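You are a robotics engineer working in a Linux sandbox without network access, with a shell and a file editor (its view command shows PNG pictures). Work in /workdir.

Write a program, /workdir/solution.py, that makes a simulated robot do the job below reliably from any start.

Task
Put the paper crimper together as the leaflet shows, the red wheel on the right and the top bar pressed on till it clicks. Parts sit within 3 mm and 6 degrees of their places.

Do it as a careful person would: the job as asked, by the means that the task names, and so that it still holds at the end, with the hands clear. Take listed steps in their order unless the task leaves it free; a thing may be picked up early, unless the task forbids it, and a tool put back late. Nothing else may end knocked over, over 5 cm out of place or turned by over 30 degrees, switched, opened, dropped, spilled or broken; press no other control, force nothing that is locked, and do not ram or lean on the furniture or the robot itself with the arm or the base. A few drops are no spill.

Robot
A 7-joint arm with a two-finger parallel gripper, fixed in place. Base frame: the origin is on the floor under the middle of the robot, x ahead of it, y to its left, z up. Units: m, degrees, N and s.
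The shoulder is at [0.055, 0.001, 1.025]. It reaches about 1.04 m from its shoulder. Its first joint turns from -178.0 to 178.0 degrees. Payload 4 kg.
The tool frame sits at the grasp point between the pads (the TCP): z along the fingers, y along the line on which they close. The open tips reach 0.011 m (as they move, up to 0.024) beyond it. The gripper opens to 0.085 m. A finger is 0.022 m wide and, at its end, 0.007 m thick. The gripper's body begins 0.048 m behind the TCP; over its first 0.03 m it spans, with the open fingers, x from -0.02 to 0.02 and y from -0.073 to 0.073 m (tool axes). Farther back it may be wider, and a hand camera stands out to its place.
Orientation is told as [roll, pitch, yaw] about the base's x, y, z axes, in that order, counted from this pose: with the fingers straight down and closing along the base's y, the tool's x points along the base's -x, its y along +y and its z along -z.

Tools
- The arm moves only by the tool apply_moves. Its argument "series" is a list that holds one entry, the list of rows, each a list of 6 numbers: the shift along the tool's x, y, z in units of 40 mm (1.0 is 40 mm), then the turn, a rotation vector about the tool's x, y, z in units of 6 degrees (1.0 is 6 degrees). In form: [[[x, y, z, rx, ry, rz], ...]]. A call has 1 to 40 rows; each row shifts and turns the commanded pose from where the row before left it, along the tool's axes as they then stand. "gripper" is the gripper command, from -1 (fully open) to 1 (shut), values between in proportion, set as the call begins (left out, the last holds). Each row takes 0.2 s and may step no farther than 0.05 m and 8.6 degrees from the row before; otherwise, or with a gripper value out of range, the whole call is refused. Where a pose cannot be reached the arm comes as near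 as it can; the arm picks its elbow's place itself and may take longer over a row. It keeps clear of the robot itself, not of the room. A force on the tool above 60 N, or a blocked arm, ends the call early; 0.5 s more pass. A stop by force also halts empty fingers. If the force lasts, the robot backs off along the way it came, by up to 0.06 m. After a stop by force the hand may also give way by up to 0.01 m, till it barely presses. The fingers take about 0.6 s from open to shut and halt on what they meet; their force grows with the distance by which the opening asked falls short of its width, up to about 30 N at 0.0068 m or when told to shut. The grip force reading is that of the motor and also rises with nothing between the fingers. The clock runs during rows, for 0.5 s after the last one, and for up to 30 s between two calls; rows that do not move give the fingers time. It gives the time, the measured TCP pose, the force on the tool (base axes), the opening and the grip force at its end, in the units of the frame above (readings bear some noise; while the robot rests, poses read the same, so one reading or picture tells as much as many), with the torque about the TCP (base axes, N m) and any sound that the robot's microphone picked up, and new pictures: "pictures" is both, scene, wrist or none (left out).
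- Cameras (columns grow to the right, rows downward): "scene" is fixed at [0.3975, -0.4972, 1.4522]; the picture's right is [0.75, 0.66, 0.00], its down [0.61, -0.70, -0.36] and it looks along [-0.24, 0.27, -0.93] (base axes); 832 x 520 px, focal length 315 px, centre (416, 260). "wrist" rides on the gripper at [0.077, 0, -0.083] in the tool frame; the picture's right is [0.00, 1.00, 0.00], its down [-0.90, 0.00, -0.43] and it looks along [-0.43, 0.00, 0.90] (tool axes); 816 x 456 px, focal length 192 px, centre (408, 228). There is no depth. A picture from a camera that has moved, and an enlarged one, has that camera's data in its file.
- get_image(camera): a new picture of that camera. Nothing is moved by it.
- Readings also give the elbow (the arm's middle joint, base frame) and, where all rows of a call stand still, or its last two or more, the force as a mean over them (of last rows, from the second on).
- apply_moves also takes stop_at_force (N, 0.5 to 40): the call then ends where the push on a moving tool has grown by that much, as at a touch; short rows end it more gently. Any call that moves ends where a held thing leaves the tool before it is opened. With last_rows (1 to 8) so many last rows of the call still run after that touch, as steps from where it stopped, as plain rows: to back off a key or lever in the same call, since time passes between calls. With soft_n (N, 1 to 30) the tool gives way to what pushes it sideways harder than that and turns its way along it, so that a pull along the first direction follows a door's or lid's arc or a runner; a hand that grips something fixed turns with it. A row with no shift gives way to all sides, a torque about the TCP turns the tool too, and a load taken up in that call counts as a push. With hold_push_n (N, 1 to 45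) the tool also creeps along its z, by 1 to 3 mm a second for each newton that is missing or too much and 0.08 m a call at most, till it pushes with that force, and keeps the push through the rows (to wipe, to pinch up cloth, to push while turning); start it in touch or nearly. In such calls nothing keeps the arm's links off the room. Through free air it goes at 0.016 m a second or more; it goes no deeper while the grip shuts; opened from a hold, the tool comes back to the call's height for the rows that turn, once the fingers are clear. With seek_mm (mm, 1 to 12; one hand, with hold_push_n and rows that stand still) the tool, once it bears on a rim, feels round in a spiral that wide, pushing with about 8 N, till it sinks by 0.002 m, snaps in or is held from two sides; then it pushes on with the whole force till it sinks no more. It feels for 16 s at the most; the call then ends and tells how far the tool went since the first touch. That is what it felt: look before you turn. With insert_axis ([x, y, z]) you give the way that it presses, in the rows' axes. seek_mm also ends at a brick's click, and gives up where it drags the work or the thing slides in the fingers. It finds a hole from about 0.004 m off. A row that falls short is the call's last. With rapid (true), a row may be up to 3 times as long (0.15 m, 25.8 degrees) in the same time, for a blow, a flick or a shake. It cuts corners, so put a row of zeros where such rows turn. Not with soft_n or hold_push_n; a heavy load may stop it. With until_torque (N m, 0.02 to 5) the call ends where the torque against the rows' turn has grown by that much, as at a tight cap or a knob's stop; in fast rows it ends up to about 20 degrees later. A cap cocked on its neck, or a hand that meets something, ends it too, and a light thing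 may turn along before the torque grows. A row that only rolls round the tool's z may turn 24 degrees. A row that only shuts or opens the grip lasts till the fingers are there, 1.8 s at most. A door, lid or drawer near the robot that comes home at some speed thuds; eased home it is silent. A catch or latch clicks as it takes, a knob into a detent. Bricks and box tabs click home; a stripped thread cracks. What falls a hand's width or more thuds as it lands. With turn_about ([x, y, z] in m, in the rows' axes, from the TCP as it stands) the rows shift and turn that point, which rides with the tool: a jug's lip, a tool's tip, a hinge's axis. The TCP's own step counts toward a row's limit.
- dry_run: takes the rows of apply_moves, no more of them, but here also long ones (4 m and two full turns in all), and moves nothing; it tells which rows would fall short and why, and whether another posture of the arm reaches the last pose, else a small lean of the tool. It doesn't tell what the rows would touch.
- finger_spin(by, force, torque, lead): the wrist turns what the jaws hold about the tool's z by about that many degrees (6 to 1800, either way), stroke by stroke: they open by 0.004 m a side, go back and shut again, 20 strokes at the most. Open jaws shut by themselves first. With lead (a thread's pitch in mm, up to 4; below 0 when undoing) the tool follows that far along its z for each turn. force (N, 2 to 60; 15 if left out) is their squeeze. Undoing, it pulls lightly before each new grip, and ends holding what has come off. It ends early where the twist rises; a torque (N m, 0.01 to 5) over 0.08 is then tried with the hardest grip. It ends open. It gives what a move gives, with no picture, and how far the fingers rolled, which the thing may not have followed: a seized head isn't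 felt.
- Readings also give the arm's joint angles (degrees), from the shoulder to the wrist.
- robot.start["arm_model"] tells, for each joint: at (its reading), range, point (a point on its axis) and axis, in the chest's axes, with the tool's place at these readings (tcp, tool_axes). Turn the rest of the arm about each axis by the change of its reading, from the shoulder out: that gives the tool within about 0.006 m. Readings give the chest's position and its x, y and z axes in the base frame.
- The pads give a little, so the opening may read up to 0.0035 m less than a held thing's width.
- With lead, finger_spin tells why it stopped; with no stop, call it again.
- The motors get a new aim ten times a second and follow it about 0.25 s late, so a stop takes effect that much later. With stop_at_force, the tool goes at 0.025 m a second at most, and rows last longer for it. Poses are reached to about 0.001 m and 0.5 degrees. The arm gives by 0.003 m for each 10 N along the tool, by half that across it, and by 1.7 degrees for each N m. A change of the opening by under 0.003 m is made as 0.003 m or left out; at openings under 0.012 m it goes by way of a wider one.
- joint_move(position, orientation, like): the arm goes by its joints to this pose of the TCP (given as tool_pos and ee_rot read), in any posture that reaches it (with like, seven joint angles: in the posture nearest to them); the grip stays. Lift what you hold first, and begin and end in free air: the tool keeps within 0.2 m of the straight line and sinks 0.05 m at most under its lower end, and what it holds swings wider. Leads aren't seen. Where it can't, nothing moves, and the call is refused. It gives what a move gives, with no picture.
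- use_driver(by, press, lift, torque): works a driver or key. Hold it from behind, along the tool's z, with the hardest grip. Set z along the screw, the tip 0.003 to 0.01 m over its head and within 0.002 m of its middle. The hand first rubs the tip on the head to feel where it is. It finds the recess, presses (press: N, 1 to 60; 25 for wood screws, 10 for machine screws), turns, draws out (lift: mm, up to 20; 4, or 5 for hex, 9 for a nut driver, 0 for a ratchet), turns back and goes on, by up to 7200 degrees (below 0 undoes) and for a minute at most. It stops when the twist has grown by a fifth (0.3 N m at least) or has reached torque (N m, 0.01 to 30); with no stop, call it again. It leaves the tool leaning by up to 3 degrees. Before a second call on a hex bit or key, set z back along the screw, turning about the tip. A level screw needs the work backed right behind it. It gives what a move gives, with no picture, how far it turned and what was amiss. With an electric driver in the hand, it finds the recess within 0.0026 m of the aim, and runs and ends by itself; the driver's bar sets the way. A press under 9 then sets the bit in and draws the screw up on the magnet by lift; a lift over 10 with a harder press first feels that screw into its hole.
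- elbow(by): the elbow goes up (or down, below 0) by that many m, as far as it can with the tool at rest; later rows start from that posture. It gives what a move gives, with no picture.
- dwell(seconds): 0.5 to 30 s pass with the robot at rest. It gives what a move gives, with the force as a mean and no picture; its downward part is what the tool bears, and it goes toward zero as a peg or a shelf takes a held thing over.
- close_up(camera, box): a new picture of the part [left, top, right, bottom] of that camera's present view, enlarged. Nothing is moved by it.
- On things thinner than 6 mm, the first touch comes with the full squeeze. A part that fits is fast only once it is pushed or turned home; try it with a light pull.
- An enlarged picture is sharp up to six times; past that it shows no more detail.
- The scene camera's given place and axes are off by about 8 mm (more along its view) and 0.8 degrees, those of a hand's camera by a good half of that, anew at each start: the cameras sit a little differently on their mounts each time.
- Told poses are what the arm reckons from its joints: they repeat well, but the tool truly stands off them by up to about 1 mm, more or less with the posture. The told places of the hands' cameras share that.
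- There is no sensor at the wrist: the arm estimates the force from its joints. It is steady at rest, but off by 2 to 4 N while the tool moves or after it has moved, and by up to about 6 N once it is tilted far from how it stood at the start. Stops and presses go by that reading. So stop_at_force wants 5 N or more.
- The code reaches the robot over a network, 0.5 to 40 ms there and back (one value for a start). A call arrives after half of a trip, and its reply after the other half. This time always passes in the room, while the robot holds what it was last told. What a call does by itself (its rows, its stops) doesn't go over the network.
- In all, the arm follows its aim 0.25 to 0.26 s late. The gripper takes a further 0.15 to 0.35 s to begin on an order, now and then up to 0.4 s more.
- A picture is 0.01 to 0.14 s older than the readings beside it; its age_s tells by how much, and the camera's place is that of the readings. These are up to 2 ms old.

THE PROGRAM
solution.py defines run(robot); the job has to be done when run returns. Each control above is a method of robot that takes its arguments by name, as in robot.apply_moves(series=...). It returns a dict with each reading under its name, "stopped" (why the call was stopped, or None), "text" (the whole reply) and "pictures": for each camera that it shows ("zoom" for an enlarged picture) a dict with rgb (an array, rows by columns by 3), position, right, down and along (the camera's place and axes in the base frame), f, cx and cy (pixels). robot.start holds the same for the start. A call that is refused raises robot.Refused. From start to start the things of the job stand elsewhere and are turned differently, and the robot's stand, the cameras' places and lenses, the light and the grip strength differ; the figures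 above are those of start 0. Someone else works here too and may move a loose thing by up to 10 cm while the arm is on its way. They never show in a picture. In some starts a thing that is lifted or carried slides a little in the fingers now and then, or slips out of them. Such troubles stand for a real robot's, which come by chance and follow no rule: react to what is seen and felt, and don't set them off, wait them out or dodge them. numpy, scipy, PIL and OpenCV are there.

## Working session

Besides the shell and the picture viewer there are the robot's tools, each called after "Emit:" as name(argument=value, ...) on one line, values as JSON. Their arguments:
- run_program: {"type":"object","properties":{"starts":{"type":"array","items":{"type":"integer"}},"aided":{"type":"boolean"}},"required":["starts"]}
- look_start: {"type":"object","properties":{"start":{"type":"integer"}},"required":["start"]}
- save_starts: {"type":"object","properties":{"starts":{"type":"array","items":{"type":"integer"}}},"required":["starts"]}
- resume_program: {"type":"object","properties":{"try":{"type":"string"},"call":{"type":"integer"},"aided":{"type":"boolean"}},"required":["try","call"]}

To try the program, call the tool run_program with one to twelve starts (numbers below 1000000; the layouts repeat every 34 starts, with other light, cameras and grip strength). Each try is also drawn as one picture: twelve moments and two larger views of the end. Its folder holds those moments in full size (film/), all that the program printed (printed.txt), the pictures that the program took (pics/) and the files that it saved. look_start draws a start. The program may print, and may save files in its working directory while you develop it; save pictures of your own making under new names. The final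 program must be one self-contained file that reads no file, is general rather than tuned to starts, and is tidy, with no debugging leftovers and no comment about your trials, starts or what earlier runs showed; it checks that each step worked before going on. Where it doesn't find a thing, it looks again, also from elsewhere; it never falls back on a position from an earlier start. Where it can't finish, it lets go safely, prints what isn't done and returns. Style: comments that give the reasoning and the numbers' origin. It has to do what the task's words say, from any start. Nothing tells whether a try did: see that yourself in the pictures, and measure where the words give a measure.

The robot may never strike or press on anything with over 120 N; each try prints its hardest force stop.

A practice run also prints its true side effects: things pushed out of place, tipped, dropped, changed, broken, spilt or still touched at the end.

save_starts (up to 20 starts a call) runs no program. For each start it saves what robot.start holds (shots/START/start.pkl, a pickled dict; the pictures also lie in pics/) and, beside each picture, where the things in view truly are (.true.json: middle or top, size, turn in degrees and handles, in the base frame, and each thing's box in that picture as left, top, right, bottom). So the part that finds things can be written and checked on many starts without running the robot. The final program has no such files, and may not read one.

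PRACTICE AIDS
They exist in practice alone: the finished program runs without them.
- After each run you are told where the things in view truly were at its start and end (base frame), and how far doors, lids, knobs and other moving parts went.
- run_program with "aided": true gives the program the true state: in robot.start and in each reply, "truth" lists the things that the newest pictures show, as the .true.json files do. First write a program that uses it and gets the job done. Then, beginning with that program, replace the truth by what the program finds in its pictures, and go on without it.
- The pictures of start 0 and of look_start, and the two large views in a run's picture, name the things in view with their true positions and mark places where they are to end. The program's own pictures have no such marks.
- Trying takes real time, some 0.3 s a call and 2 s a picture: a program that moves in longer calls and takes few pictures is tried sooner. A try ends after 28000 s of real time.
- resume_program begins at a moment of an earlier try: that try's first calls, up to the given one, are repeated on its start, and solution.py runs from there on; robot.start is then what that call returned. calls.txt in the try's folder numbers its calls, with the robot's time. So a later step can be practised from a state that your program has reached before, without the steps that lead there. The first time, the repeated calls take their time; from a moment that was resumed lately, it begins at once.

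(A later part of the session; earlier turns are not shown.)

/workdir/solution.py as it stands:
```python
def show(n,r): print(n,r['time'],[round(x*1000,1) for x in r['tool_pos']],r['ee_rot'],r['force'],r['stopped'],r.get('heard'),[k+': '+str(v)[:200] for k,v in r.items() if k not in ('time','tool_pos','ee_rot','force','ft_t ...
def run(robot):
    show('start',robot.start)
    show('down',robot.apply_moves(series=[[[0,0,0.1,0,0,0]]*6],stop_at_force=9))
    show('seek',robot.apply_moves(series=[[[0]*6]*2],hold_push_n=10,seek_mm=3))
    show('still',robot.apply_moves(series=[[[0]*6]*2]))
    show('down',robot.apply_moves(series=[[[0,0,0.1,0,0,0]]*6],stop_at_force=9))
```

```bash
cd /workdir; ls; wc -l src/*.py; cat mk.sh lg.sh; sh mk.sh; cat src/10_geom.py src/20_models.py
```

```text
__pycache__
ba0.py
body.py
cal.pkl
dev.py
dimfit.py
lay
lg.sh
lib0.py
meas0.py
meas1.py
meas2.py
meas3.py
meas4.py
mk.sh
mont.py
ov.py
pics
runs
shots
solution.py
src
start0
t1.py
t10.py
t11.py
t12.py
t13.py
t14.py
t15.py
t16.py
t17.py
t2.py
t3.py
t4.py
t5.py
t6.py
t7.py
t8.py
t9.py
tile.py
v
x0.pkl
x1.pkl
x2.pkl
   210 src/10_geom.py
   196 src/20_models.py
   155 src/30_fit.py
   261 src/40_find.py
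   174 src/50_arm.py
   215 src/60_bench.py
   253 src/70_plan.py
   434 src/80_job.py
    44 src/x_collect.py
    89 src/x_debug.py
  2031 total
cd /workdir; cat src/[1-8]*.py src/x_debug.py > solution.py; python -m py_compile solution.py; wc -l solution.py
# usage: lg.sh run [pattern]
cut -c1-${W:-190} runs/$1/log.txt | grep -v "  move True\|  move None\|force on the tool changed" | grep -E "${2:-.}"
1987 solution.py
import collections
import contextlib
import functools
import itertools
import re

import cv2
import numpy as np
from scipy import ndimage
from scipy.optimize import least_squares
from scipy.spatial import ConvexHull, cKDTree
from scipy.spatial.transform import Rotation

MM = 0.001
UP = np.array([0.0, 0.0, 1.0])


# ---------------------------------------------------------------------------
# Poses are 4 x 4 matrices, in metres; angles are degrees unless they are fitted.
# ---------------------------------------------------------------------------

def rot(axis, degrees):
    return Rotation.from_euler(axis, degrees, degrees=True).as_matrix()


def pose(p=(0, 0, 0), R=None):
    T = np.eye(4)
    T[:3, 3] = p
    if R is not None:
        T[:3, :3] = R
    return T


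def inv(T):
    return pose(-T[:3, :3].T @ T[:3, 3], T[:3, :3].T)


def apply(T, points):
    return np.asarray(points, float) @ T[:3, :3].T + T[:3, 3]


def shifted(T, by):
    return pose(by) @ T


def raised(T, by):
    return shifted(T, by * UP)


def nudged(T, step):
    """T shifted by step[:3] and turned by the rotation vector step[3:], both in its own axes."""
    return T @ pose(step[:3], Rotation.from_rotvec(step[3:]).as_matrix())


def difference(A, B):
    """The step that nudges A to B."""
    D = inv(A) @ B
    return np.r_[D[:3, 3], Rotation.from_matrix(D[:3, :3]).as_rotvec()]


def angle_between(A, B):
    return np.degrees(np.linalg.norm(difference(A, B)[3:]))


def distance(A, B):
    return np.linalg.norm(A[:3, 3] - B[:3, 3])


def unit(v):
    return v / np.maximum(np.linalg.norm(v, axis=-1, keepdims=True), 1e-12)


def heading(v):
    return np.degrees(np.arctan2(v[1], v[0]))


def wrap(degrees):
    return (degrees + 180.0) % 360.0 - 180.0


# ---------------------------------------------------------------------------
# Shapes: unions of convex pieces, given in millimetres.
# ---------------------------------------------------------------------------

def box(x, y, z):
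    return np.array(list(itertools.product(x, y, z)), float)


def stack(*levels):
    """A convex piece through level rectangles (x range, y range, z)."""
    return np.vstack([box(x, y, [z]) for x, y, z in levels])


def round_piece(axis, at, *profile, sides=24):
    """A convex piece turned about an axis (0, 1 or 2) through `at`; profile: (place along it, radius)."""
    a = np.arange(sides) * 2 * np.pi / sides
    rings = [np.c_[np.full(sides, s), r * np.cos(a), r * np.sin(a)] for s, r in profile]
    return np.roll(np.vstack(rings), axis, axis=1) + at


class Shape:
    """Holds the faces of the pieces (for hiding and clearance) and points on their edges (for fitting)."""

    def __init__(self, pieces, holes=(), lines=(), spacing=1.5):
        self.pieces = [np.asarray(p, float) * MM for p in pieces]
        self.corners = np.vstack(self.pieces)
        self.planes, edges = [], []
        for piece in self.pieces:
            hull = ConvexHull(piece)
            self.planes.append(np.unique(hull.equations.round(7), axis=0))
            for i, k in itertools.product(range(len(hull.simplices)), range(3)):
                j = hull.neighbors[i, k]
                n1, n2 = hull.equations[i, :3], hull.equations[j, :3]
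                if j > i and n1 @ n2 < 0.9999:
                    edges.append((*piece[np.delete(hull.simplices[i], k)], n1, n2))
        self.spheres = [(p.mean(0), np.linalg.norm(p - p.mean(0), axis=1).max()) for p in self.pieces]
        P, T, N1, N2 = self._sample(edges, spacing * MM)
        # Where another piece carries a face on, or covers the edge, nothing shows.
        e = 0.15 * MM
        out = unit(N1 + N2)
        over1 = unit(N2 - N1 * np.sum(N1 * N2, 1, keepdims=True))
        over2 = unit(N1 - N2 * np.sum(N1 * N2, 1, keepdims=True))
        seam = ((self.depth(P + 2 * e * over1 - e * N1) < 0) & (self.depth(P + 2 * e * over1 + e * N1) > 0)
                | (self.depth(P + 2 * e * over2 - e * N2) < 0) & (self.depth(P + 2 * e * over2 + e * N2) > 0))
        buried = ((self.depth(P + e * out) < 0) & (self.depth(P + e * (N1 - 0.3 * N2)) < 0)
                  & (self.depth(P + e * (N2 - 0.3 * N1)) < 0))
        # A bend of under 20 degrees is a facet of something round: it shows only as an outline.
        sharp = np.sum(N1 * N2, 1) < np.cos(np.radians(20))
        keep = ~(seam & sharp) & ~buried
        P, T, N1, N2, self.sharp = P[keep], T[keep], N1[keep], N2[keep], sharp[keep]
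        # Rims of holes and printed lines lie in a face.
        drawn = [(np.array(a) * MM, np.array(b) * MM, np.array(n, float), np.array(n, float)) for a, b, n in lines]
        for centre, radius, side in holes:
            ring = round_piece(2, centre, (0, radius), sides=32) * MM
            drawn += [(a, b, side * UP, side * UP) for a, b in zip(ring, np.roll(ring, 1, axis=0))]
        if drawn:
            more = self._sample(drawn, spacing * MM)
            P, T, N1, N2 = (np.vstack(pair) for pair in zip((P, T, N1, N2), more))
            self.sharp = np.r_[self.sharp, np.ones(len(more[0]), bool)]
        self.P, self.T, self.N1, self.N2 = P, T, N1, N2

    @staticmethod
    def _sample(edges, spacing):
        out = []
        for a, b, n1, n2 in edges:
            count = max(1, int(round(np.linalg.norm(b - a) / spacing)))
            s = (np.arange(count)[:, None] + 0.5) / count
            out.append(np.c_[a + s * (b - a), np.tile(np.r_[unit(b - a), n1, n2], (count, 1))])
        return np.split(np.vstack(out), 4, axis=1)

    def depth(self, points):
        """About how far the points lie outside the shape (below 0: inside)."""
        return np.min([(points @ pl[:, :3].T + pl[:, 3]).max(1) for pl in self.planes], axis=0)

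    def skin(self):
        """Points all over the faces, 4 mm apart at most: closer than the pins are thick."""
        points = []
        for piece in self.pieces:
            for a, b, c in piece[ConvexHull(piece).simplices]:
                n = int(np.ceil(max(np.linalg.norm(e) for e in (a - b, b - c, c - a)) / (2 * MM)))
                i, j = np.triu_indices(n + 1)
                points.append(a + np.outer(i, b - a) / n + np.outer(j - i, c - a) / n)
        points = np.vstack(points)
        _, first = np.unique(np.floor(points / (3.5 * MM)), axis=0, return_index=True)
        return np.vstack([self.corners, points[first]])

    def clearance(self, points, enough):
        """The least distance of the points from the shape, or `enough` if none is nearer."""
        least = enough
        points = points[np.all((points > self.corners.min(0) - enough) & (points < self.corners.max(0) + enough), 1)]
        for piece, planes in zip(self.pieces, self.planes):
            near = points[np.all((points > piece.min(0) - enough) & (points < piece.max(0) + enough), 1)]
            if len(near):
                least = min(least, (near @ planes[:, :3].T + planes[:, 3]).max(1).min())
        return least

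    def apart(self, other, T):
        """At least how far this one-piece shape is from another that lies at T in its axes."""
        outside = apply(T, other.corners) @ self.planes[0][:, :3].T + self.planes[0][:, 3]
        starts = np.cumsum([0] + [len(piece) for piece in other.pieces[:-1]])
        return np.minimum.reduceat(outside, starts).max(1).min()

    def hides(self, points, eye):
        """Which of the lines from the points to the eye pass through the shape."""
        hidden = np.zeros(len(points), bool)
        rays = unit(points - eye)
        for planes, (centre, radius) in zip(self.planes, self.spheres):
            near = np.flatnonzero(~hidden & (np.linalg.norm(np.cross(rays, centre - eye), axis=1) < radius))
            start = points[near] @ planes[:, :3].T + planes[:, 3] + 0.03 * MM
            rate = planes[:, :3] @ eye + planes[:, 3] + 0.03 * MM - start
            t = -start / np.where(np.abs(rate) < 1e-12, 1e-12, rate)
            enter = np.where(rate < 0, t, 0).max(1)
            leave = np.where(rate >= 0, t, 1).min(1)
            hidden[near] = np.maximum(enter, 0) < np.minimum(leave, 1)
        return hidden

    def facing(self, eye):
        """Indices of the edge points that show from the eye (in the shape's axes)."""
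        to_eye = unit(eye - self.P)
        f1, f2 = np.sum(self.N1 * to_eye, 1), np.sum(self.N2 * to_eye, 1)
        shows = np.where(self.sharp, (f1 > 0) | (f2 > 0), f1 * f2 < 0)
        # An edge seen end on has no direction in the picture.
        index = np.flatnonzero(shows & (np.abs(np.sum(self.T * to_eye, 1)) < 0.97))
        return index[~self.hides(self.P[index] + 0.2 * MM * to_eye[index], eye)]

    def is_crease(self, index, eye):
        """Which of these edge points have both their faces turned to the eye."""
        N1, N2, to_eye = self.N1[index], self.N2[index], eye - self.P[index]
        return (np.sum(N1 * to_eye, 1) > 0) & (np.sum(N2 * to_eye, 1) > 0) & (np.sum(N1 * N2, 1) < 0.99)


# ---------------------------------------------------------------------------
# The kit, measured in enlarged pictures (mm).  The frame's axes: x to the right
# and y to the back as the leaflet draws it, z up from the table, the origin
# midway between the slots.  Every part has the same axes when it is in place.
# ---------------------------------------------------------------------------

SIDES = (-1, 1)
SLOT_X = 56.0           # middle of an upright
SLOT_FLOOR = 29.2
UPRIGHT_TOP = 88.5
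PIN_TOP = 101.5         # the two pins for the bar
POST_Y = -48.0          # the two posts for the feed plate
POST_TOP = 38.0
POST_PIN_TOP = 45.6


def frame_shape():
    pieces = [box((-65.6, 65.6), (-77.6, 39.6), (0, 8))]
    for s in SIDES:
        x = s * np.array([50.0, 62.0])
        pieces.append(box(x, (-5.4, 5.4), (8, SLOT_FLOOR)))
        for t in SIDES:
            # The prongs' 2 mm chamfers lead the axles and the blocks in.
            y = t * np.array([5.4, 24.0])
            pieces.append(stack((x, y, 8), (x, y, UPRIGHT_TOP - 2), (x + (2 * s, -2 * s), y + (2 * t, 0), UPRIGHT_TOP)))
        pieces += [round_piece(2, (s * SLOT_X, -s * 15.5, 0), (UPRIGHT_TOP, 3), (PIN_TOP - 1.2, 3), (PIN_TOP, 1.8)),
                   round_piece(2, (s * 22, POST_Y, 0), (8, 7), (POST_TOP, 7)),
                   round_piece(2, (s * 22, POST_Y, 0), (POST_TOP, 3), (POST_PIN_TOP - 1.2, 3), (POST_PIN_TOP, 1.8))]
        pieces += [round_piece(2, (s * 52, y, 0), (8, 4), (10, 4)) for y in (-67, 32)]
    return Shape(pieces)


def roller_shape(wheel):
    """The origin is the middle of the barrel, whose flutes stand a little proud of the 24 mm that the pads feel."""
    at = np.zeros(3)
    pieces = [round_piece(0, at, (-45, 12.7), (45, 12.7)),
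              round_piece(0, at, (-49.2, 5.3), (-47.1, 7.3), (-45, 8.2), (45, 8.2), (47.1, 7.3), (49.2, 5.3)),
              round_piece(0, at, (-62.5, 5), (70.5 if wheel else 62.5, 5))]
    if wheel:
        pieces.append(round_piece(0, at, (70.5, 21.8), (83.5, 21.8)))
    return Shape(pieces)


def block_shape():
    """A web that runs in the slot and two flanges that straddle the upright; the origin is under the web."""
    x = (-6.3, 6.3)
    pieces = [stack((x, (-3.7, 3.7), 0), (x, (-5, 5), 1.3), (x, (-5, 5), 24.9))]
    for s in SIDES:
        flange = s * np.array([6.3, 9.4])
        pieces.append(stack((flange + (1.5 * s, 0), (-10, 10), 4.1), (flange, (-10, 10), 5.9), (flange, (-10, 10), 24.9)))
    return Shape(pieces, spacing=0.7)


def plate_shape():
    holes = [((s * 22, 0, z), 3.5, side) for s in SIDES for z, side in ((8, 1), (0, -1))]
    return Shape([box((-46, 46), (-25, 25), (0, 8)), box((-46, -37.5), (-24.9, 24.9), (8, 21))], holes)


def bar_shape():
    holes = [((s * SLOT_X, -s * 15.5, z), 3.5, side) for s in SIDES for z, side in ((12, 1), (0, -1))]
    return Shape([box((-68, 68), (-22, 22), (0, 12))], holes)


REST_AXLE_Z = 27.0      # height of a roller's axis in the wooden rest
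REST_AXLE_Y = 32.0


def rest_shape():
    pieces = [box((-59, 59), (-46, 46), (0, 4))]
    for s in SIDES:
        x = (s * 51, s * 59)
        pieces.append(box(x, (-46, 46), (4, 21.5)))
        for t, u in itertools.product(SIDES, SIDES):
            wide, narrow = t * REST_AXLE_Y + u * np.array([[5.5, 12], [8, 12]])
            pieces.append(stack((x, wide, 21.5), (x, wide, 25), (x, narrow, 28)))
    return Shape(pieces)


class Kind:
    """A kind of loose thing.

    colours:  the colour maps that cover it; the first one shows its `mark` (a point, and a width in mm).
    stances:  how it can lie, as poses over the table's top; the usual one first.
    pinches:  (cost, closing axis, middle between the pads, width, how far the tips go past that middle), in mm.
    twofold:  whether half a turn about its z leaves it the same.
    rolls:    whether any turn about its x does.
    """

    def __init__(self, name, shape, colours, mark, stances, pinches=(), twofold=False, rolls=False, count=1):
        self.name, self.shape, self.colours, self.pinches = name, shape, colours, pinches
        self.mark, self.mark_width = np.array(mark[0]) * MM, mark[1] * MM
        self.twofold, self.rolls, self.count = twofold, rolls, count
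        self.stances = [T if T.shape == (4, 4) else pose(-UP * (shape.corners @ T[2]).min(), T) for T in stances]

    def tilts(self):
        """Every way that it can lean, about 25 degrees apart; a roller can only raise an end."""
        if self.rolls:
            return [rot("y", a) for a in range(-60, 61, 10)]
        return [rot("x", tilt) @ rot("z", a) for tilt in np.arange(0, 181, 22.5) for a in np.linspace(
            0, 180 if self.twofold else 360, max(1, round((8 if self.twofold else 16) * np.sin(np.radians(tilt)))), endpoint=False)]


LEVEL, IN_REST = np.eye(3), pose((0, 0, REST_AXLE_Z * MM))
ACROSS_BARREL = [(0.6 * abs(x), 1, (x, 0, 0), 24, 10) for x in (0, -15, 15, -28, 28)]

# On the table the wheel, 10 mm higher than the barrel and 120 mm from its far end, tilts its roller by 4.7 degrees.
RED_ROLLER = Kind("red-wheeled roller", roller_shape(True), ("red", "steel"), ((77, 0, 0), 12),
                  [IN_REST, rot("y", -4.7)], ACROSS_BARREL, rolls=True)
PLAIN_ROLLER = Kind("plain roller", roller_shape(False), ("steel",), ((0, 0, 0), 22),
                    [IN_REST, LEVEL], ACROSS_BARREL, twofold=True, rolls=True)
REST = Kind("roller rest", rest_shape(), ("wood",), ((0, 0, 4), 40), [LEVEL], twofold=True)
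# Upside down the plate lies on its fence, 13 mm high and 83 mm from the far end: 9 degrees.
PLATE = Kind("feed plate", plate_shape(), ("wood",), ((0, 0, 8), 45),
             [LEVEL, rot("y", 9) @ rot("x", 180), rot("x", 90), rot("x", -90), rot("y", -90)],
             [(0, 0, (-41.75, 0, 14.5), 8.5, 4.5), (8, 1, (-10, 0, 4), 50, 2), (16, 1, (20, 0, 4), 50, 2), (24, 2, (0, 0, 4), 8, 0)])
BLOCK = Kind("bearing block", block_shape(), ("brass",), ((0, 0, 12), 16),
             [LEVEL, rot("x", 180), rot("x", 90), rot("y", 90)],
             [(4 * abs(y), 0, (0, y, 14.4), 18.7, 2 - abs(y) / 3) for y in (0, -6, 6)]
             + [(8, 1, (0, 0, 14.4), 20, 2), (30, 1, (0, 0, 18), 20, 1), (16, 2, (0, 0, 12.4), 24.9, 5)], twofold=True, count=2)
BAR = Kind("top bar", bar_shape(), ("black",), ((0, 0, 12), 40), [LEVEL, rot("x", 180), rot("x", 90), rot("y", 90)],
           [(0.6 * abs(x), 1, (x, 0, 6), 44, 4) for x in (0, -20, 20, -45, 45)] + [(10, 2, (0, 0, 6), 12, 0)], twofold=True)
# Things are sought in this order, and each is masked out before the next: the later ones look like the earlier.
KINDS = (RED_ROLLER, PLAIN_ROLLER, REST, PLATE, BLOCK, BAR)

Step = collections.namedtuple("Step", "kind seat hover leans")


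def step(kind, seat, hover, leans=(0,)):
    """`hover` is the height at which the part clears what it goes onto by 8 mm.

    `leans` are turns about its x that the fit allows: they let the arm reach a far frame.
    """
    return Step(kind, pose(np.array(seat) * MM), (hover - seat[2]) * MM, leans)


# The leaflet's steps. The axles (radius 5) lie on the slots' floors, the upper roller on the lower one,
# the blocks on the upper axle.
STEPS = (step(RED_ROLLER, (0, 0, SLOT_FLOOR + 5), UPRIGHT_TOP + 13, range(-36, 37, 6)),
         step(PLAIN_ROLLER, (0, 0, SLOT_FLOOR + 29), UPRIGHT_TOP + 13, range(-36, 37, 6)),
         step(BLOCK, (-SLOT_X, 0, SLOT_FLOOR + 34), UPRIGHT_TOP + 8),
         step(BLOCK, (SLOT_X, 0, SLOT_FLOOR + 34), UPRIGHT_TOP + 8),
         step(PLATE, (0, POST_Y, POST_TOP), POST_PIN_TOP + 8),
         step(BAR, (0, 0, UPRIGHT_TOP), PIN_TOP + 8, (0, 2.5, -2.5)))

FRAME = frame_shape()
# The leaflets stand in a row behind the work and lean back by 22 degrees; the origin is the right end of their foot.
LEAFLETS = Shape([stack(((-1500, 0), (0, 300), -10), ((-1500, 0), (0, 300), 0), ((-1500, 0), (121, 300), 300))], spacing=500)


# ---------------------------------------------------------------------------
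# The hand, in tool axes (mm): the task's figures, the rest measured in side views.
# ---------------------------------------------------------------------------

FULL_GAP = 0.085


def tip_reach(gap):
    """How far the tips stand beyond the TCP (m): 11 mm when open, then they swing out on links of 57.5 mm."""
    return 0.011 + np.sqrt(0.0575 ** 2 - (0.037 - (FULL_GAP - gap) / 2) ** 2) - 0.044


def link(half_width, side, radius, *joints):
    a = np.arange(8) * np.pi / 4
    ring = radius * np.c_[np.cos(a), np.sin(a)]
    return np.array([(x, side * y, z) for x in (-half_width, half_width) for j in joints for y, z in ring + j])


@functools.lru_cache(maxsize=None)
def hand_shape(gap_mm, whole):
    g, tip = gap_mm / 2, tip_reach(gap_mm * MM) / MM
    crank = 0.8 * (1 - gap_mm * MM / FULL_GAP)
    crank_end = (30.6 + 31.5 * np.cos(crank) + 4.1 * np.sin(crank), -83.5 + 31.5 * np.sin(crank) - 4.1 * np.cos(crank))
    knuckle, heel = (g + 7.7, tip - 44.5), (g + 25.7, tip - 51)
    pieces = []
    for s in SIDES:
        pieces += [box((-11, 11), (s * g, s * (g + 7)), (tip - 37.5, tip)),
                   box((-7.5, 7.5), (s * (g + 7), s * (g + 14)), (tip - 37.5, tip - 5))]
    for s in SIDES:
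        pieces += [link(19.5, s, 6.5, (13.2, -77.5), knuckle), link(13.5, s, 7.5, knuckle, heel),
                   link(13.5, s, 7.5, heel, crank_end), link(7, s, 7.5, crank_end, (30.6, -83.5))]
    pieces.append(stack(((-15, 15), (-42, 42), -98), ((-15, 15), (-42, 42), -78), ((-15, 15), (-25, 25), -56),
                        ((-8, 8), (-18, 18), -48)))
    if whole:
        pieces += [round_piece(2, (0, 0, 0), (-98, 41), (-140, 42), (-200, 47), (-350, 47), sides=12),
                   box((-58, -35), (-19, 19), (-119, -81)),
                   stack(((38, 88), (-50, 50), -172), ((38, 88), (-50, 50), -136)),
                   box((38, 80), (-7, 7), (-128, -102)),
                   box((-15, 15), (-15, 15), (-15, 15)) @ rot("y", -25).T + (84, 0, -99)]
    return Shape(pieces, spacing=50)


def hand(gap, whole=True):
    """The whole hand with its wrist and camera, or only what lies before the camera's lens."""
    return hand_shape(int(round(np.clip(gap, 0, FULL_GAP) / MM)), whole)
```

```bash
cd /workdir; cat src/30_fit.py src/40_find.py
```

```text
# ---------------------------------------------------------------------------
# Fitting shapes to the edges in pictures
# ---------------------------------------------------------------------------

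class View:
    """A picture with its camera's pose; `camera` is the told pose, put right by the mount's error."""

    def __init__(self, picture, mount=np.zeros(6), tool=None, gap=None):
        axes = np.stack([picture["right"], picture["down"], picture["along"]], 1)
        self.told = pose(picture["position"], Rotation.from_matrix(axes).as_matrix())
        self.camera = nudged(self.told, mount)
        self.f = float(picture["f"])
        # Told pixels count from the picture's corner, array indices from the first pixel's middle.
        self.centre = np.array([picture["cx"], picture["cy"]], float) - 0.5
        self.rgb = cv2.GaussianBlur(np.asarray(picture["rgb"], np.float32), (0, 0), 0.7)
        self.size = np.array(self.rgb.shape[1::-1])
        self.fingers = [] if tool is None else [(hand(gap, whole=False), tool)]
        self.tool = tool

    @property
    def eye(self):
        return self.camera[:3, 3]

    def project(self, points, camera=None):
        q = apply(inv(self.camera if camera is None else camera), points)
        return q[..., :2] / np.maximum(q[..., 2:], 1e-4) * self.f + self.centre

    def rays(self, pixels):
        d = (np.asarray(pixels, float) - self.centre) / self.f
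        return np.concatenate([d, np.ones(d.shape[:-1] + (1,))], -1) @ self.camera[:3, :3].T

    def on_level(self, pixels, z):
        d = self.rays(pixels)
        return self.eye + d * (z - self.eye[2]) / np.minimum(d[..., 2:], -1e-3)

    def ground(self, z):
        """For every pixel, the point that it shows on that level."""
        return self.on_level(np.stack(np.meshgrid(*map(np.arange, self.size)), -1), z)

    def inside(self, pixels, margin=2):
        return np.all((pixels >= margin) & (pixels <= self.size - 1 - margin), axis=-1)

    def sample(self, pixels, image=None):
        image = self.rgb if image is None else image
        flat = pixels.reshape(-1, 2).astype(np.float32)
        # cv2.remap takes under 32767 rows and columns.
        grid = np.resize(flat, (len(flat) // 1000 + 1, 1000, 2))
        values = cv2.remap(image, grid, None, cv2.INTER_LINEAR, borderMode=cv2.BORDER_REPLICATE)
        return values.reshape((-1,) + image.shape[2:])[:len(flat)].reshape(pixels.shape[:-1] + image.shape[2:])

    def hidden(self, points, blockers):
        out = np.zeros(len(points), bool)
        for shape, T in [*blockers, *self.fingers]:
            back = inv(T)
            out |= shape.hides(apply(back, points), apply(back, self.eye))
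        return out

    def edges_of(self, shape, T, blockers=()):
        """The shape's edge points that show here: their indices, pixels, and normals in the picture."""
        index = shape.facing(apply(inv(T), self.eye))
        index = index[self.inside(self.project(apply(T, shape.P[index])), 4)]
        world = apply(T, shape.P[index])
        index = index[~self.hidden(world + 0.3 * MM * unit(self.eye - world), blockers)]
        at = self.project(apply(T, shape.P[index]))
        along = unit(self.project(apply(T, shape.P[index] + 0.1 * MM * shape.T[index])) - at)
        return index, at, np.c_[-along[:, 1], along[:, 0]]

    def share_in_sight(self, shape, T, blockers):
        return len(self.edges_of(shape, T, blockers)[0]) / max(1, len(shape.facing(apply(inv(T), self.eye))))

    def find_edges(self, at, normal, reach):
        """For each point, how far along its normal the likeliest edge lies (pixels), and its strength."""
        s = np.arange(-int(reach) - 3, int(reach) + 4)
        along = np.c_[normal[:, 1], -normal[:, 0]]
        grid = (at[:, None, None] + s[None, :, None, None] * normal[:, None, None]
                + np.arange(-2, 3)[None, None, :, None] * along[:, None, None])
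        profile = self.sample(grid).mean(2)
        slope = np.linalg.norm(profile[:, 2:] - profile[:, :-2], axis=2) / 2
        before, peak, after = slope[:, :-2], slope[:, 1:-1], slope[:, 2:]
        place = s[2:-2] + 0.5 * (before - after) / np.minimum(before - 2 * peak + after, -1e-6)
        # Grain alone gives slopes of up to about 2 grey levels a pixel.
        is_edge = (peak >= before) & (peak > after) & (peak > 2.0)
        merit = np.where(is_edge, np.sqrt(peak) * np.exp(-(np.clip(place / reach, -5, 5)) ** 2), 0)
        best = merit.argmax(1)
        rows = np.arange(len(at))
        found = merit[rows, best] > 0
        return np.where(found, place[rows, best], 0), np.where(found, peak[rows, best], 0)


class Sighting:
    """One shape in one view; `place` gives the shape's pose from the numbers being fitted."""

    def __init__(self, view, shape, place, blockers=(), camera=None):
        self.view, self.shape, self.place, self.blockers = view, shape, place, blockers
        self.camera = camera or (lambda x: view.camera)

    def match(self, x, reach):
        """Pairs the shape's edge points with edges in the picture up to `reach` metres off."""
        view, T = self.view, self.place(x)
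        view.camera = self.camera(x)
        index, at, self.normal = view.edges_of(self.shape, T, self.blockers)
        self.points = self.shape.P[index]
        middle = apply(T, self.points.mean(0) if len(index) else np.zeros(3))
        self.scale = view.f / max(apply(inv(view.camera), middle)[2], 0.05)
        self.reach = max(1.5, reach * self.scale)
        offset, self.strength = view.find_edges(at, self.normal, self.reach)
        self.target = at + offset[:, None] * self.normal
        # A crease between two faces is faint, and from afar the outline beside it is taken for it.
        crease = self.shape.is_crease(index, apply(inv(T), view.eye))
        self.trust = np.minimum(self.strength / 8, 1) * np.where(crease & (reach > 0.8 * MM), 0.15, 1)

    def misses(self, x):
        at = self.view.project(apply(self.place(x), self.points), self.camera(x))
        return np.sum((at - self.target) * self.normal, 1)

    def share(self, x):
        """The share of edge points that have an edge within 0.3 mm (or 0.8 pixels).

        A long shape's sides fit as well when it is shifted along them, so the edges across count as much as they.
        """
        agree = (self.strength > 0) & (np.abs(self.misses(x)) < max(0.8, 0.3 * MM * self.scale))
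        twice = (self.normal @ (1, 1j)) ** 2
        across = (twice * twice.mean().conjugate()).real < 0
        return (agree[across].mean() + agree[~across].mean()) / 2 if 8 < across.sum() < len(across) else agree.mean()


def fit(sightings, x, spread, reaches, prior=None):
    """Moves the numbers x till the shapes' edges lie on the pictures' edges.

    `spread` tells how far each number is expected to lie from `prior` (its first value if not given).
    `reaches` (mm) narrow the search round by round. Returns x and the share of edge points that agree.
    """
    x = np.array(x, float)
    prior = x.copy() if prior is None else prior
    for reach in reaches:
        for s in sightings:
            s.match(x, reach * MM)
        seen = [s for s in sightings if len(s.points)]
        if not seen:
            return x, 0.0
        for _ in range(3):
            H = np.diag(1 / spread ** 2)
            g = (x - prior) / spread ** 2
            for s in seen:
                r = s.misses(x)
                J = np.stack([s.misses(x + 1e-6 * e) - r for e in np.eye(len(x))], 1) / 1e-6
                # Points on one edge err together: a sighting counts as 60 points of half a pixel at most.
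                w = s.trust / (1 + (r / max(0.5, s.reach / 3)) ** 2) ** 2
                w *= min(1, 60 / len(r)) / max(0.5, s.reach / 6) ** 2
                H += J.T @ (w[:, None] * J)
                g += J.T @ (w * r)
            x -= np.linalg.solve(H, g)
    return x, float(np.average([s.share(x) for s in seen], weights=[len(s.points) for s in seen]))


# ---------------------------------------------------------------------------
# Finding things: colour says about where, the outline says how they lie
# ---------------------------------------------------------------------------

def ramp(value, low, high):
    return np.clip((value - low) / (high - low), 0, 1).astype(np.float32)


def hue_sat_val(rgb):
    hue, sat, val = cv2.split(cv2.cvtColor(np.maximum(rgb, 1e-3).astype(np.float32), cv2.COLOR_RGB2HSV))
    return (hue + 60) % 360 - 60, sat, val


def green(rgb):
    """The frame's paint; the band is wide, since it is sought before the light's colour is known."""
    hue, sat, val = hue_sat_val(rgb)
    return ramp(hue, 65, 80) * ramp(hue, 168, 158) * ramp(sat, 0.08, 0.16) * ramp(val, 12, 24)


def colour_maps(view, white, level):
    """Maps from 0 to 1 of the kit's materials, with the light's colour (`white`) taken out.

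    Brass has a hue of 39 to 45 degrees, more where glare clips the red; the woods have 15 to 33.
    The bar is 0.4 to 0.6 times as bright as the table. Steel is as grey as the table, but the flutes ripple.
    """
    hue, sat, val = hue_sat_val(view.rgb / white)
    per_metre = view.f / (view.eye[2] - level)
    grey = ramp(sat, 0.25, 0.15)
    table = np.percentile(val[grey >= grey.mean()], 75)
    glare = ramp(view.rgb[..., 0], 235, 250) * ramp(sat, 0.08, 0.16)
    shaded_brass = ramp(hue, 26, 30) * ramp(sat, 0.62, 0.7)
    ripple = grey * np.minimum(np.abs(val / cv2.GaussianBlur(val, (0, 0), 1.5 * MM * per_metre) - 1), 0.03)
    ripple = cv2.GaussianBlur(ripple, (0, 0), 2 * MM * per_metre)
    grain = np.percentile(ripple[grey >= grey.mean()], 30)
    return {"brass": np.maximum(ramp(hue, 35, 38.5) * np.maximum(ramp(sat, 0.4, 0.55), glare), shaded_brass) * ramp(hue, 100, 90),
            "wood": ramp(hue, 8, 13) * ramp(hue, 38.5, 35) * ramp(sat, 0.2, 0.3),
            "red": ramp(hue, 14, 9) * ramp(hue, -25, -15) * ramp(sat, 0.35, 0.5),
            "black": grey * ramp(val / table, 0.85, 0.6),
            "steel": grey * ramp(ripple, 1.2 * grain + 0.004, 1.6 * grain + 0.009)}


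def peaks(image, size, apart, count):
    """The pixels (column, row) where a square of that size is fullest, and at least a third full."""
    mean = ndimage.uniform_filter(image, max(3, int(size)))
    # The wider mean picks the middle of a patch that is full all over.
    merit = np.where(mean > 0.33, mean + ndimage.uniform_filter(image, max(3, int(2 * size))), 0)
    found = []
    while len(found) < count and merit.max() > 0:
        at = np.unravel_index(merit.argmax(), merit.shape)[::-1]
        found.append(np.array(at, float))
        cv2.circle(merit, tuple(map(int, at)), int(apart), 0, -1)
    return found


def silhouette(view, shape, T, size=None, scale=1.0, corner=0.0):
    """The shape filled in, in the view's pixels times `scale`, counted from `corner`."""
    image = np.zeros(tuple(view.size[::-1] if size is None else size[::-1]), np.uint8)
    for piece in shape.pieces:
        world = apply(T, piece)
        if apply(inv(view.camera), world)[:, 2].min() > 0.005:
            at = (view.project(world) + 0.5) * scale - 0.5 - corner
            cv2.fillConvexPoly(image, cv2.convexHull(np.round(at * 16).astype(np.int32)), 1, shift=4)
    return image


class Scorer:
    """Scores places for a shape in one view: the colour map inside its outline less that just outside,
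    plus how well the picture's edges run along the shape's."""

    def __init__(self, view, colour, shape, near):
        self.view, self.shape = view, shape
        per_metre = view.f / apply(inv(view.camera), near)[2]
        # The shape is made about 70 pixels long, so that guesses 6 degrees apart leave it 2 pixels off at most.
        self.scale = min(1.0, 70 / (np.linalg.norm(np.ptp(shape.corners, axis=0)) * per_metre))
        self.pixel = 1 / (per_metre * self.scale)
        rgb, colour = (cv2.resize(image, None, fx=self.scale, fy=self.scale, interpolation=cv2.INTER_AREA)
                       for image in (view.rgb, colour))
        gx, gy = cv2.Sobel(rgb, -1, 1, 0, scale=1 / 8), cv2.Sobel(rgb, -1, 0, 1, scale=1 / 8)
        # Twice the edge's angle, so that light-to-dark and dark-to-light count alike.
        energy = (gx * gx + gy * gy).sum(2) + 4.0 ** 2
        twice = np.dstack([(gx * gx - gy * gy).sum(2), 2 * (gx * gy).sum(2)]) / energy[..., None]
        self.pad = 250
        self.maps = cv2.copyMakeBorder(np.dstack([colour, cv2.GaussianBlur(twice, (0, 0), 1)]), *[self.pad] * 4,
                                       cv2.BORDER_CONSTANT)

    def scores(self, T, shifts):
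        view, shape, scale = self.view, self.shape, self.scale
        middle = apply(T, shape.corners.mean(0))
        moves = np.round((view.project(middle + shifts) - view.project(middle)) * scale).astype(int)
        outline = (view.project(apply(T, shape.corners)) + 0.5) * scale - 0.5
        corner = np.floor(outline.min(0)).astype(int) - 5
        size = np.ceil(outline.max(0)).astype(int) + 6 - corner
        low, high = corner + self.pad + moves.min(0), corner + self.pad + moves.max(0) + size
        _, at, normal = view.edges_of(shape, T)
        if len(at) < 10 or low.min() < 0 or np.any(high > self.maps.shape[1::-1]):
            return np.zeros(len(shifts))
        filled = silhouette(view, shape, T, size, scale, corner)
        ring = cv2.dilate(filled, np.ones((9, 9), np.uint8)) - filled
        template = np.zeros(filled.shape + (3,), np.float32)
        template[..., 0] = filled / filled.sum() - ring / ring.sum()
        u, v = np.round((at + 0.5) * scale - 0.5 - corner).astype(int).T
        np.add.at(template, (v, u, 1), (normal[:, 0] ** 2 - normal[:, 1] ** 2) / len(at))
        np.add.at(template, (v, u, 2), 2 * normal[:, 0] * normal[:, 1] / len(at))
        scores = cv2.matchTemplate(self.maps[low[1]:high[1], low[0]:high[0]], template, cv2.TM_CCORR)
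        u, v = (moves - moves.min(0)).T
        return scores[v, u]


def search(shots, shape, guesses, radius, rise):
    """Shifts each guessed pose, by up to `radius` along the level and `rise` up and down, to where it scores best.

    `shots` are views, each with its map of the shape's colour. Returns (score, pose) pairs, the best first.
    """
    scorers = [Scorer(view, colour, shape, apply(guesses[0], shape.corners.mean(0))) for view, colour in shots]
    step = scorers[0].pixel * (2 if rise else 1)
    shifts = box(*[step * np.arange(-np.ceil(far / step), np.ceil(far / step) + 1) for far in (radius, radius, rise)])
    found = []
    for T in guesses:
        scores = sum(scorer.scores(T, shifts) for scorer in scorers)
        found.append((scores.max(), shifted(T, shifts[scores.argmax()])))
    return sorted(found, key=lambda pair: -pair[0])


def turned_about_up(T, degrees, about):
    R = rot("z", degrees)
    return pose(about - R @ about, R) @ T


def fit_lying(views, shape, T, reaches, blockers=(), slide=0.02, spin=15.0, sink=0.7 * MM, tilt=0.001):
    """Fits a shape that rests on something; the last four tell how far off T is likely to be (m and degrees)."""
    about = apply(T, shape.corners.mean(0))

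    def place(x):
        return pose(about + x[:3], Rotation.from_rotvec(x[3:]).as_matrix()) @ shifted(T, -about)

    x, share = fit([Sighting(view, shape, place, blockers) for view in views],
                   np.zeros(6), np.r_[slide, slide, sink, np.radians([tilt, tilt, spin])], reaches)
    return place(x), share


Find = collections.namedtuple("Find", "merit edges colour seen pose")


def appraise(view, colour, shape, T, edges, blockers):
    """Adds to the share of edges that agree how much of the shape shows, and how much of that has its colour."""
    v, u = np.nonzero(silhouette(view, shape, T)[::3, ::3])
    pixels = 3.0 * np.c_[u, v]
    depth = apply(inv(view.camera) @ T, shape.corners.mean(0))[2]
    pixels = pixels[~view.hidden(view.eye + view.rays(pixels) * depth, blockers)]
    coloured = float(view.sample(pixels, colour).mean()) if len(pixels) > 10 else 0.0
    seen = view.share_in_sight(shape, T, blockers)
    return Find(edges + 0.5 * coloured + 0.3 * seen, edges, coloured, seen, T)


def plausible(find):
    """On the right thing half the edges or more agree; on a wrong one edges or colour fall well short."""
    return find.edges > 0.35 and find.colour > 0.4 and find.edges + find.colour > 1.15 and find.seen > 0.3


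def spun(stance, mark, at, turn, step=6):
    """Poses in this stance, turned step by step round the upright, with the point `mark` over `at`."""
    poses = [turned_about_up(stance, yaw, np.zeros(3)) for yaw in range(0, turn, step)]
    return [shifted(T, (at - apply(T, mark)) * (1, 1, 0)) for T in poses]


def settle(shots, shape, T, blockers=(), **freedom):
    """The Find that a guessed pose leads to."""
    size = np.linalg.norm(np.ptp(shape.corners, axis=0)) / MM
    T, edges = fit_lying([view for view, _ in shots], shape, T, [max(2, size / 25), max(1.5, size / 50), 1, 0.6],
                         blockers, **freedom)
    finds = [appraise(view, colour, shape, T, edges, blockers) for view, colour in shots]
    return Find(*np.average([find[:4] for find in finds], 0, [find.seen + 0.01 for find in finds]), T)


def locate(shots, shape, guesses, radius, blockers=(), rise=0.0, tries=4, **freedom):
    """Finds of a shape near the guessed poses, the best first."""
    ranked = search(shots, shape, guesses, radius, rise)
    tried = []
    for score, T in ranked:
        if len(tried) == tries or score <= 0.7 * ranked[0][0]:
            break
        if all(angle_between(T, other) > 15 or abs(T[2, 3] - other[2, 3]) > 5 * MM for other in tried):
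            tried.append(T)
    return sorted((settle(shots, shape, T, blockers, **freedom) for T in tried), key=lambda find: -find.merit)


def meeting_point(shots, near, width):
    """Where the views' patches of a colour meet in space, within 8 cm of a point on the table."""
    line = np.arange(-0.08, 0.081, 0.004)
    grid = near + np.stack(np.meshgrid(line, line, np.arange(0.002, 0.13, 0.004)), -1)
    votes = np.sort([view.sample(view.project(grid), colour) * view.inside(view.project(grid)) for view, colour in shots], 0)
    # The thing may be hidden in one of the views, so the lowest vote counts for little.
    votes = ndimage.uniform_filter(votes[-2] + 0.5 * votes[0], max(3, int(width / 0.008)), mode="constant")
    patches, _ = ndimage.label(votes >= 0.7 * votes.max())
    return grid[patches == patches.flat[votes.argmax()]].mean(0)


def calibrate(views, frames):
    """The error of the camera's mount and the frame's pose, from the frame as located in each view alone."""
    # The task gives the mount's error as about 5 mm and half a degree.
    spread = np.r_[[5 * MM] * 3, [0.01] * 3, [0.02] * 3, 0.05]
    seen = [view.project(apply(T, FRAME.corners[::8])) for view, T in zip(views, frames)]

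    def place(x):
        return nudged(frames[0], np.r_[x[6:9], 0, 0, x[9]])

    def misses(x):
        at = [view.project(apply(place(x), FRAME.corners[::8]), nudged(view.told, x[:6])) for view in views]
        return np.r_[x / spread, (np.array(at) - seen).ravel() / 10]

    x = least_squares(misses, np.zeros(10), x_scale=spread).x
    sightings = [Sighting(view, FRAME, place, camera=lambda x, told=view.told: nudged(told, x[:6])) for view in views]
    x, edges = fit(sightings, x, spread, [3, 2, 1.5, 1, 0.7, 0.5], prior=np.zeros(10))
    return x[:6], place(x), edges


def shade_at(view, covered, points):
    """The colours at the points, as logarithms so that the light's strength drops out, and which of them show."""
    at = view.project(points)
    return np.log(view.sample(at) + 5), view.inside(at) & (view.sample(at, covered) == 0)


def straight_edge(view, covered, start, span, askew, widths):
    """Going out along the x of the pose `start`, the first long straight edge: a pose on it with x outward, or None.

    The colour has to change along three quarters of what shows of `span`, between points that lie each of the
    `widths` apart: a wide one tells the table's edge from parts that happen to lie in a row.
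    """
    along, out = np.arange(*span, 0.004), np.arange(0, 0.5, 0.002)
    grid = np.stack([*np.meshgrid(out, along, indexing="ij"), np.zeros((len(out), len(along)))], -1)

    def contrast(T, width):
        (near, shows), (far, shows_too) = (shade_at(view, covered, apply(T, grid + (s * width / 2, 0, 0))) for s in SIDES)
        shows &= shows_too
        change = (far - near) * shows[..., None]
        alike = np.sort(np.where(shows, np.sum(change * unit(change.sum(1))[:, None], 2), np.inf), axis=1)
        count = shows.sum(1)
        return np.where(count > 0.45 * len(along), alike[np.arange(len(count)), count // 4], 0)

    turns = [start @ pose(R=rot("z", a)) for a in np.arange(-askew, askew + 0.1, 0.75)]
    sharp = np.array([contrast(T, widths[0]) * np.all([contrast(T, w) > 0.06 for w in widths[1:]], 0) for T in turns])
    best = sharp.max(0)
    # Soft shadows change the light by under 7 % in 6 mm.
    if best.max() < 0.13:
        return None
    first = np.argmax(best >= 0.13)
    row = first + best[first:first + 5].argmax()
    return turns[sharp[:, row].argmax()] @ pose((out[row], 0, 0))


def edge_end(view, covered, edge):
    """How far to the right a straight edge goes on, to the middle of the first 30 mm without it; or None."""
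    right, across = np.arange(0, 0.45, 0.003), np.arange(-0.012, 0.013, 0.002)
    grid = np.stack([*np.meshgrid(across, -right), np.zeros((len(right), len(across)))], -1)
    shade, shows = shade_at(view, covered, apply(edge, grid))
    shade = ndimage.uniform_filter1d(shade, 3, axis=0)
    change = np.linalg.norm(shade[:, 3:] - shade[:, :-3], axis=2).max(1)
    missing = ndimage.minimum_filter1d(shows.all(1) & (change < 0.1), 10)
    return right[missing.argmax()] if missing.any() else None
```

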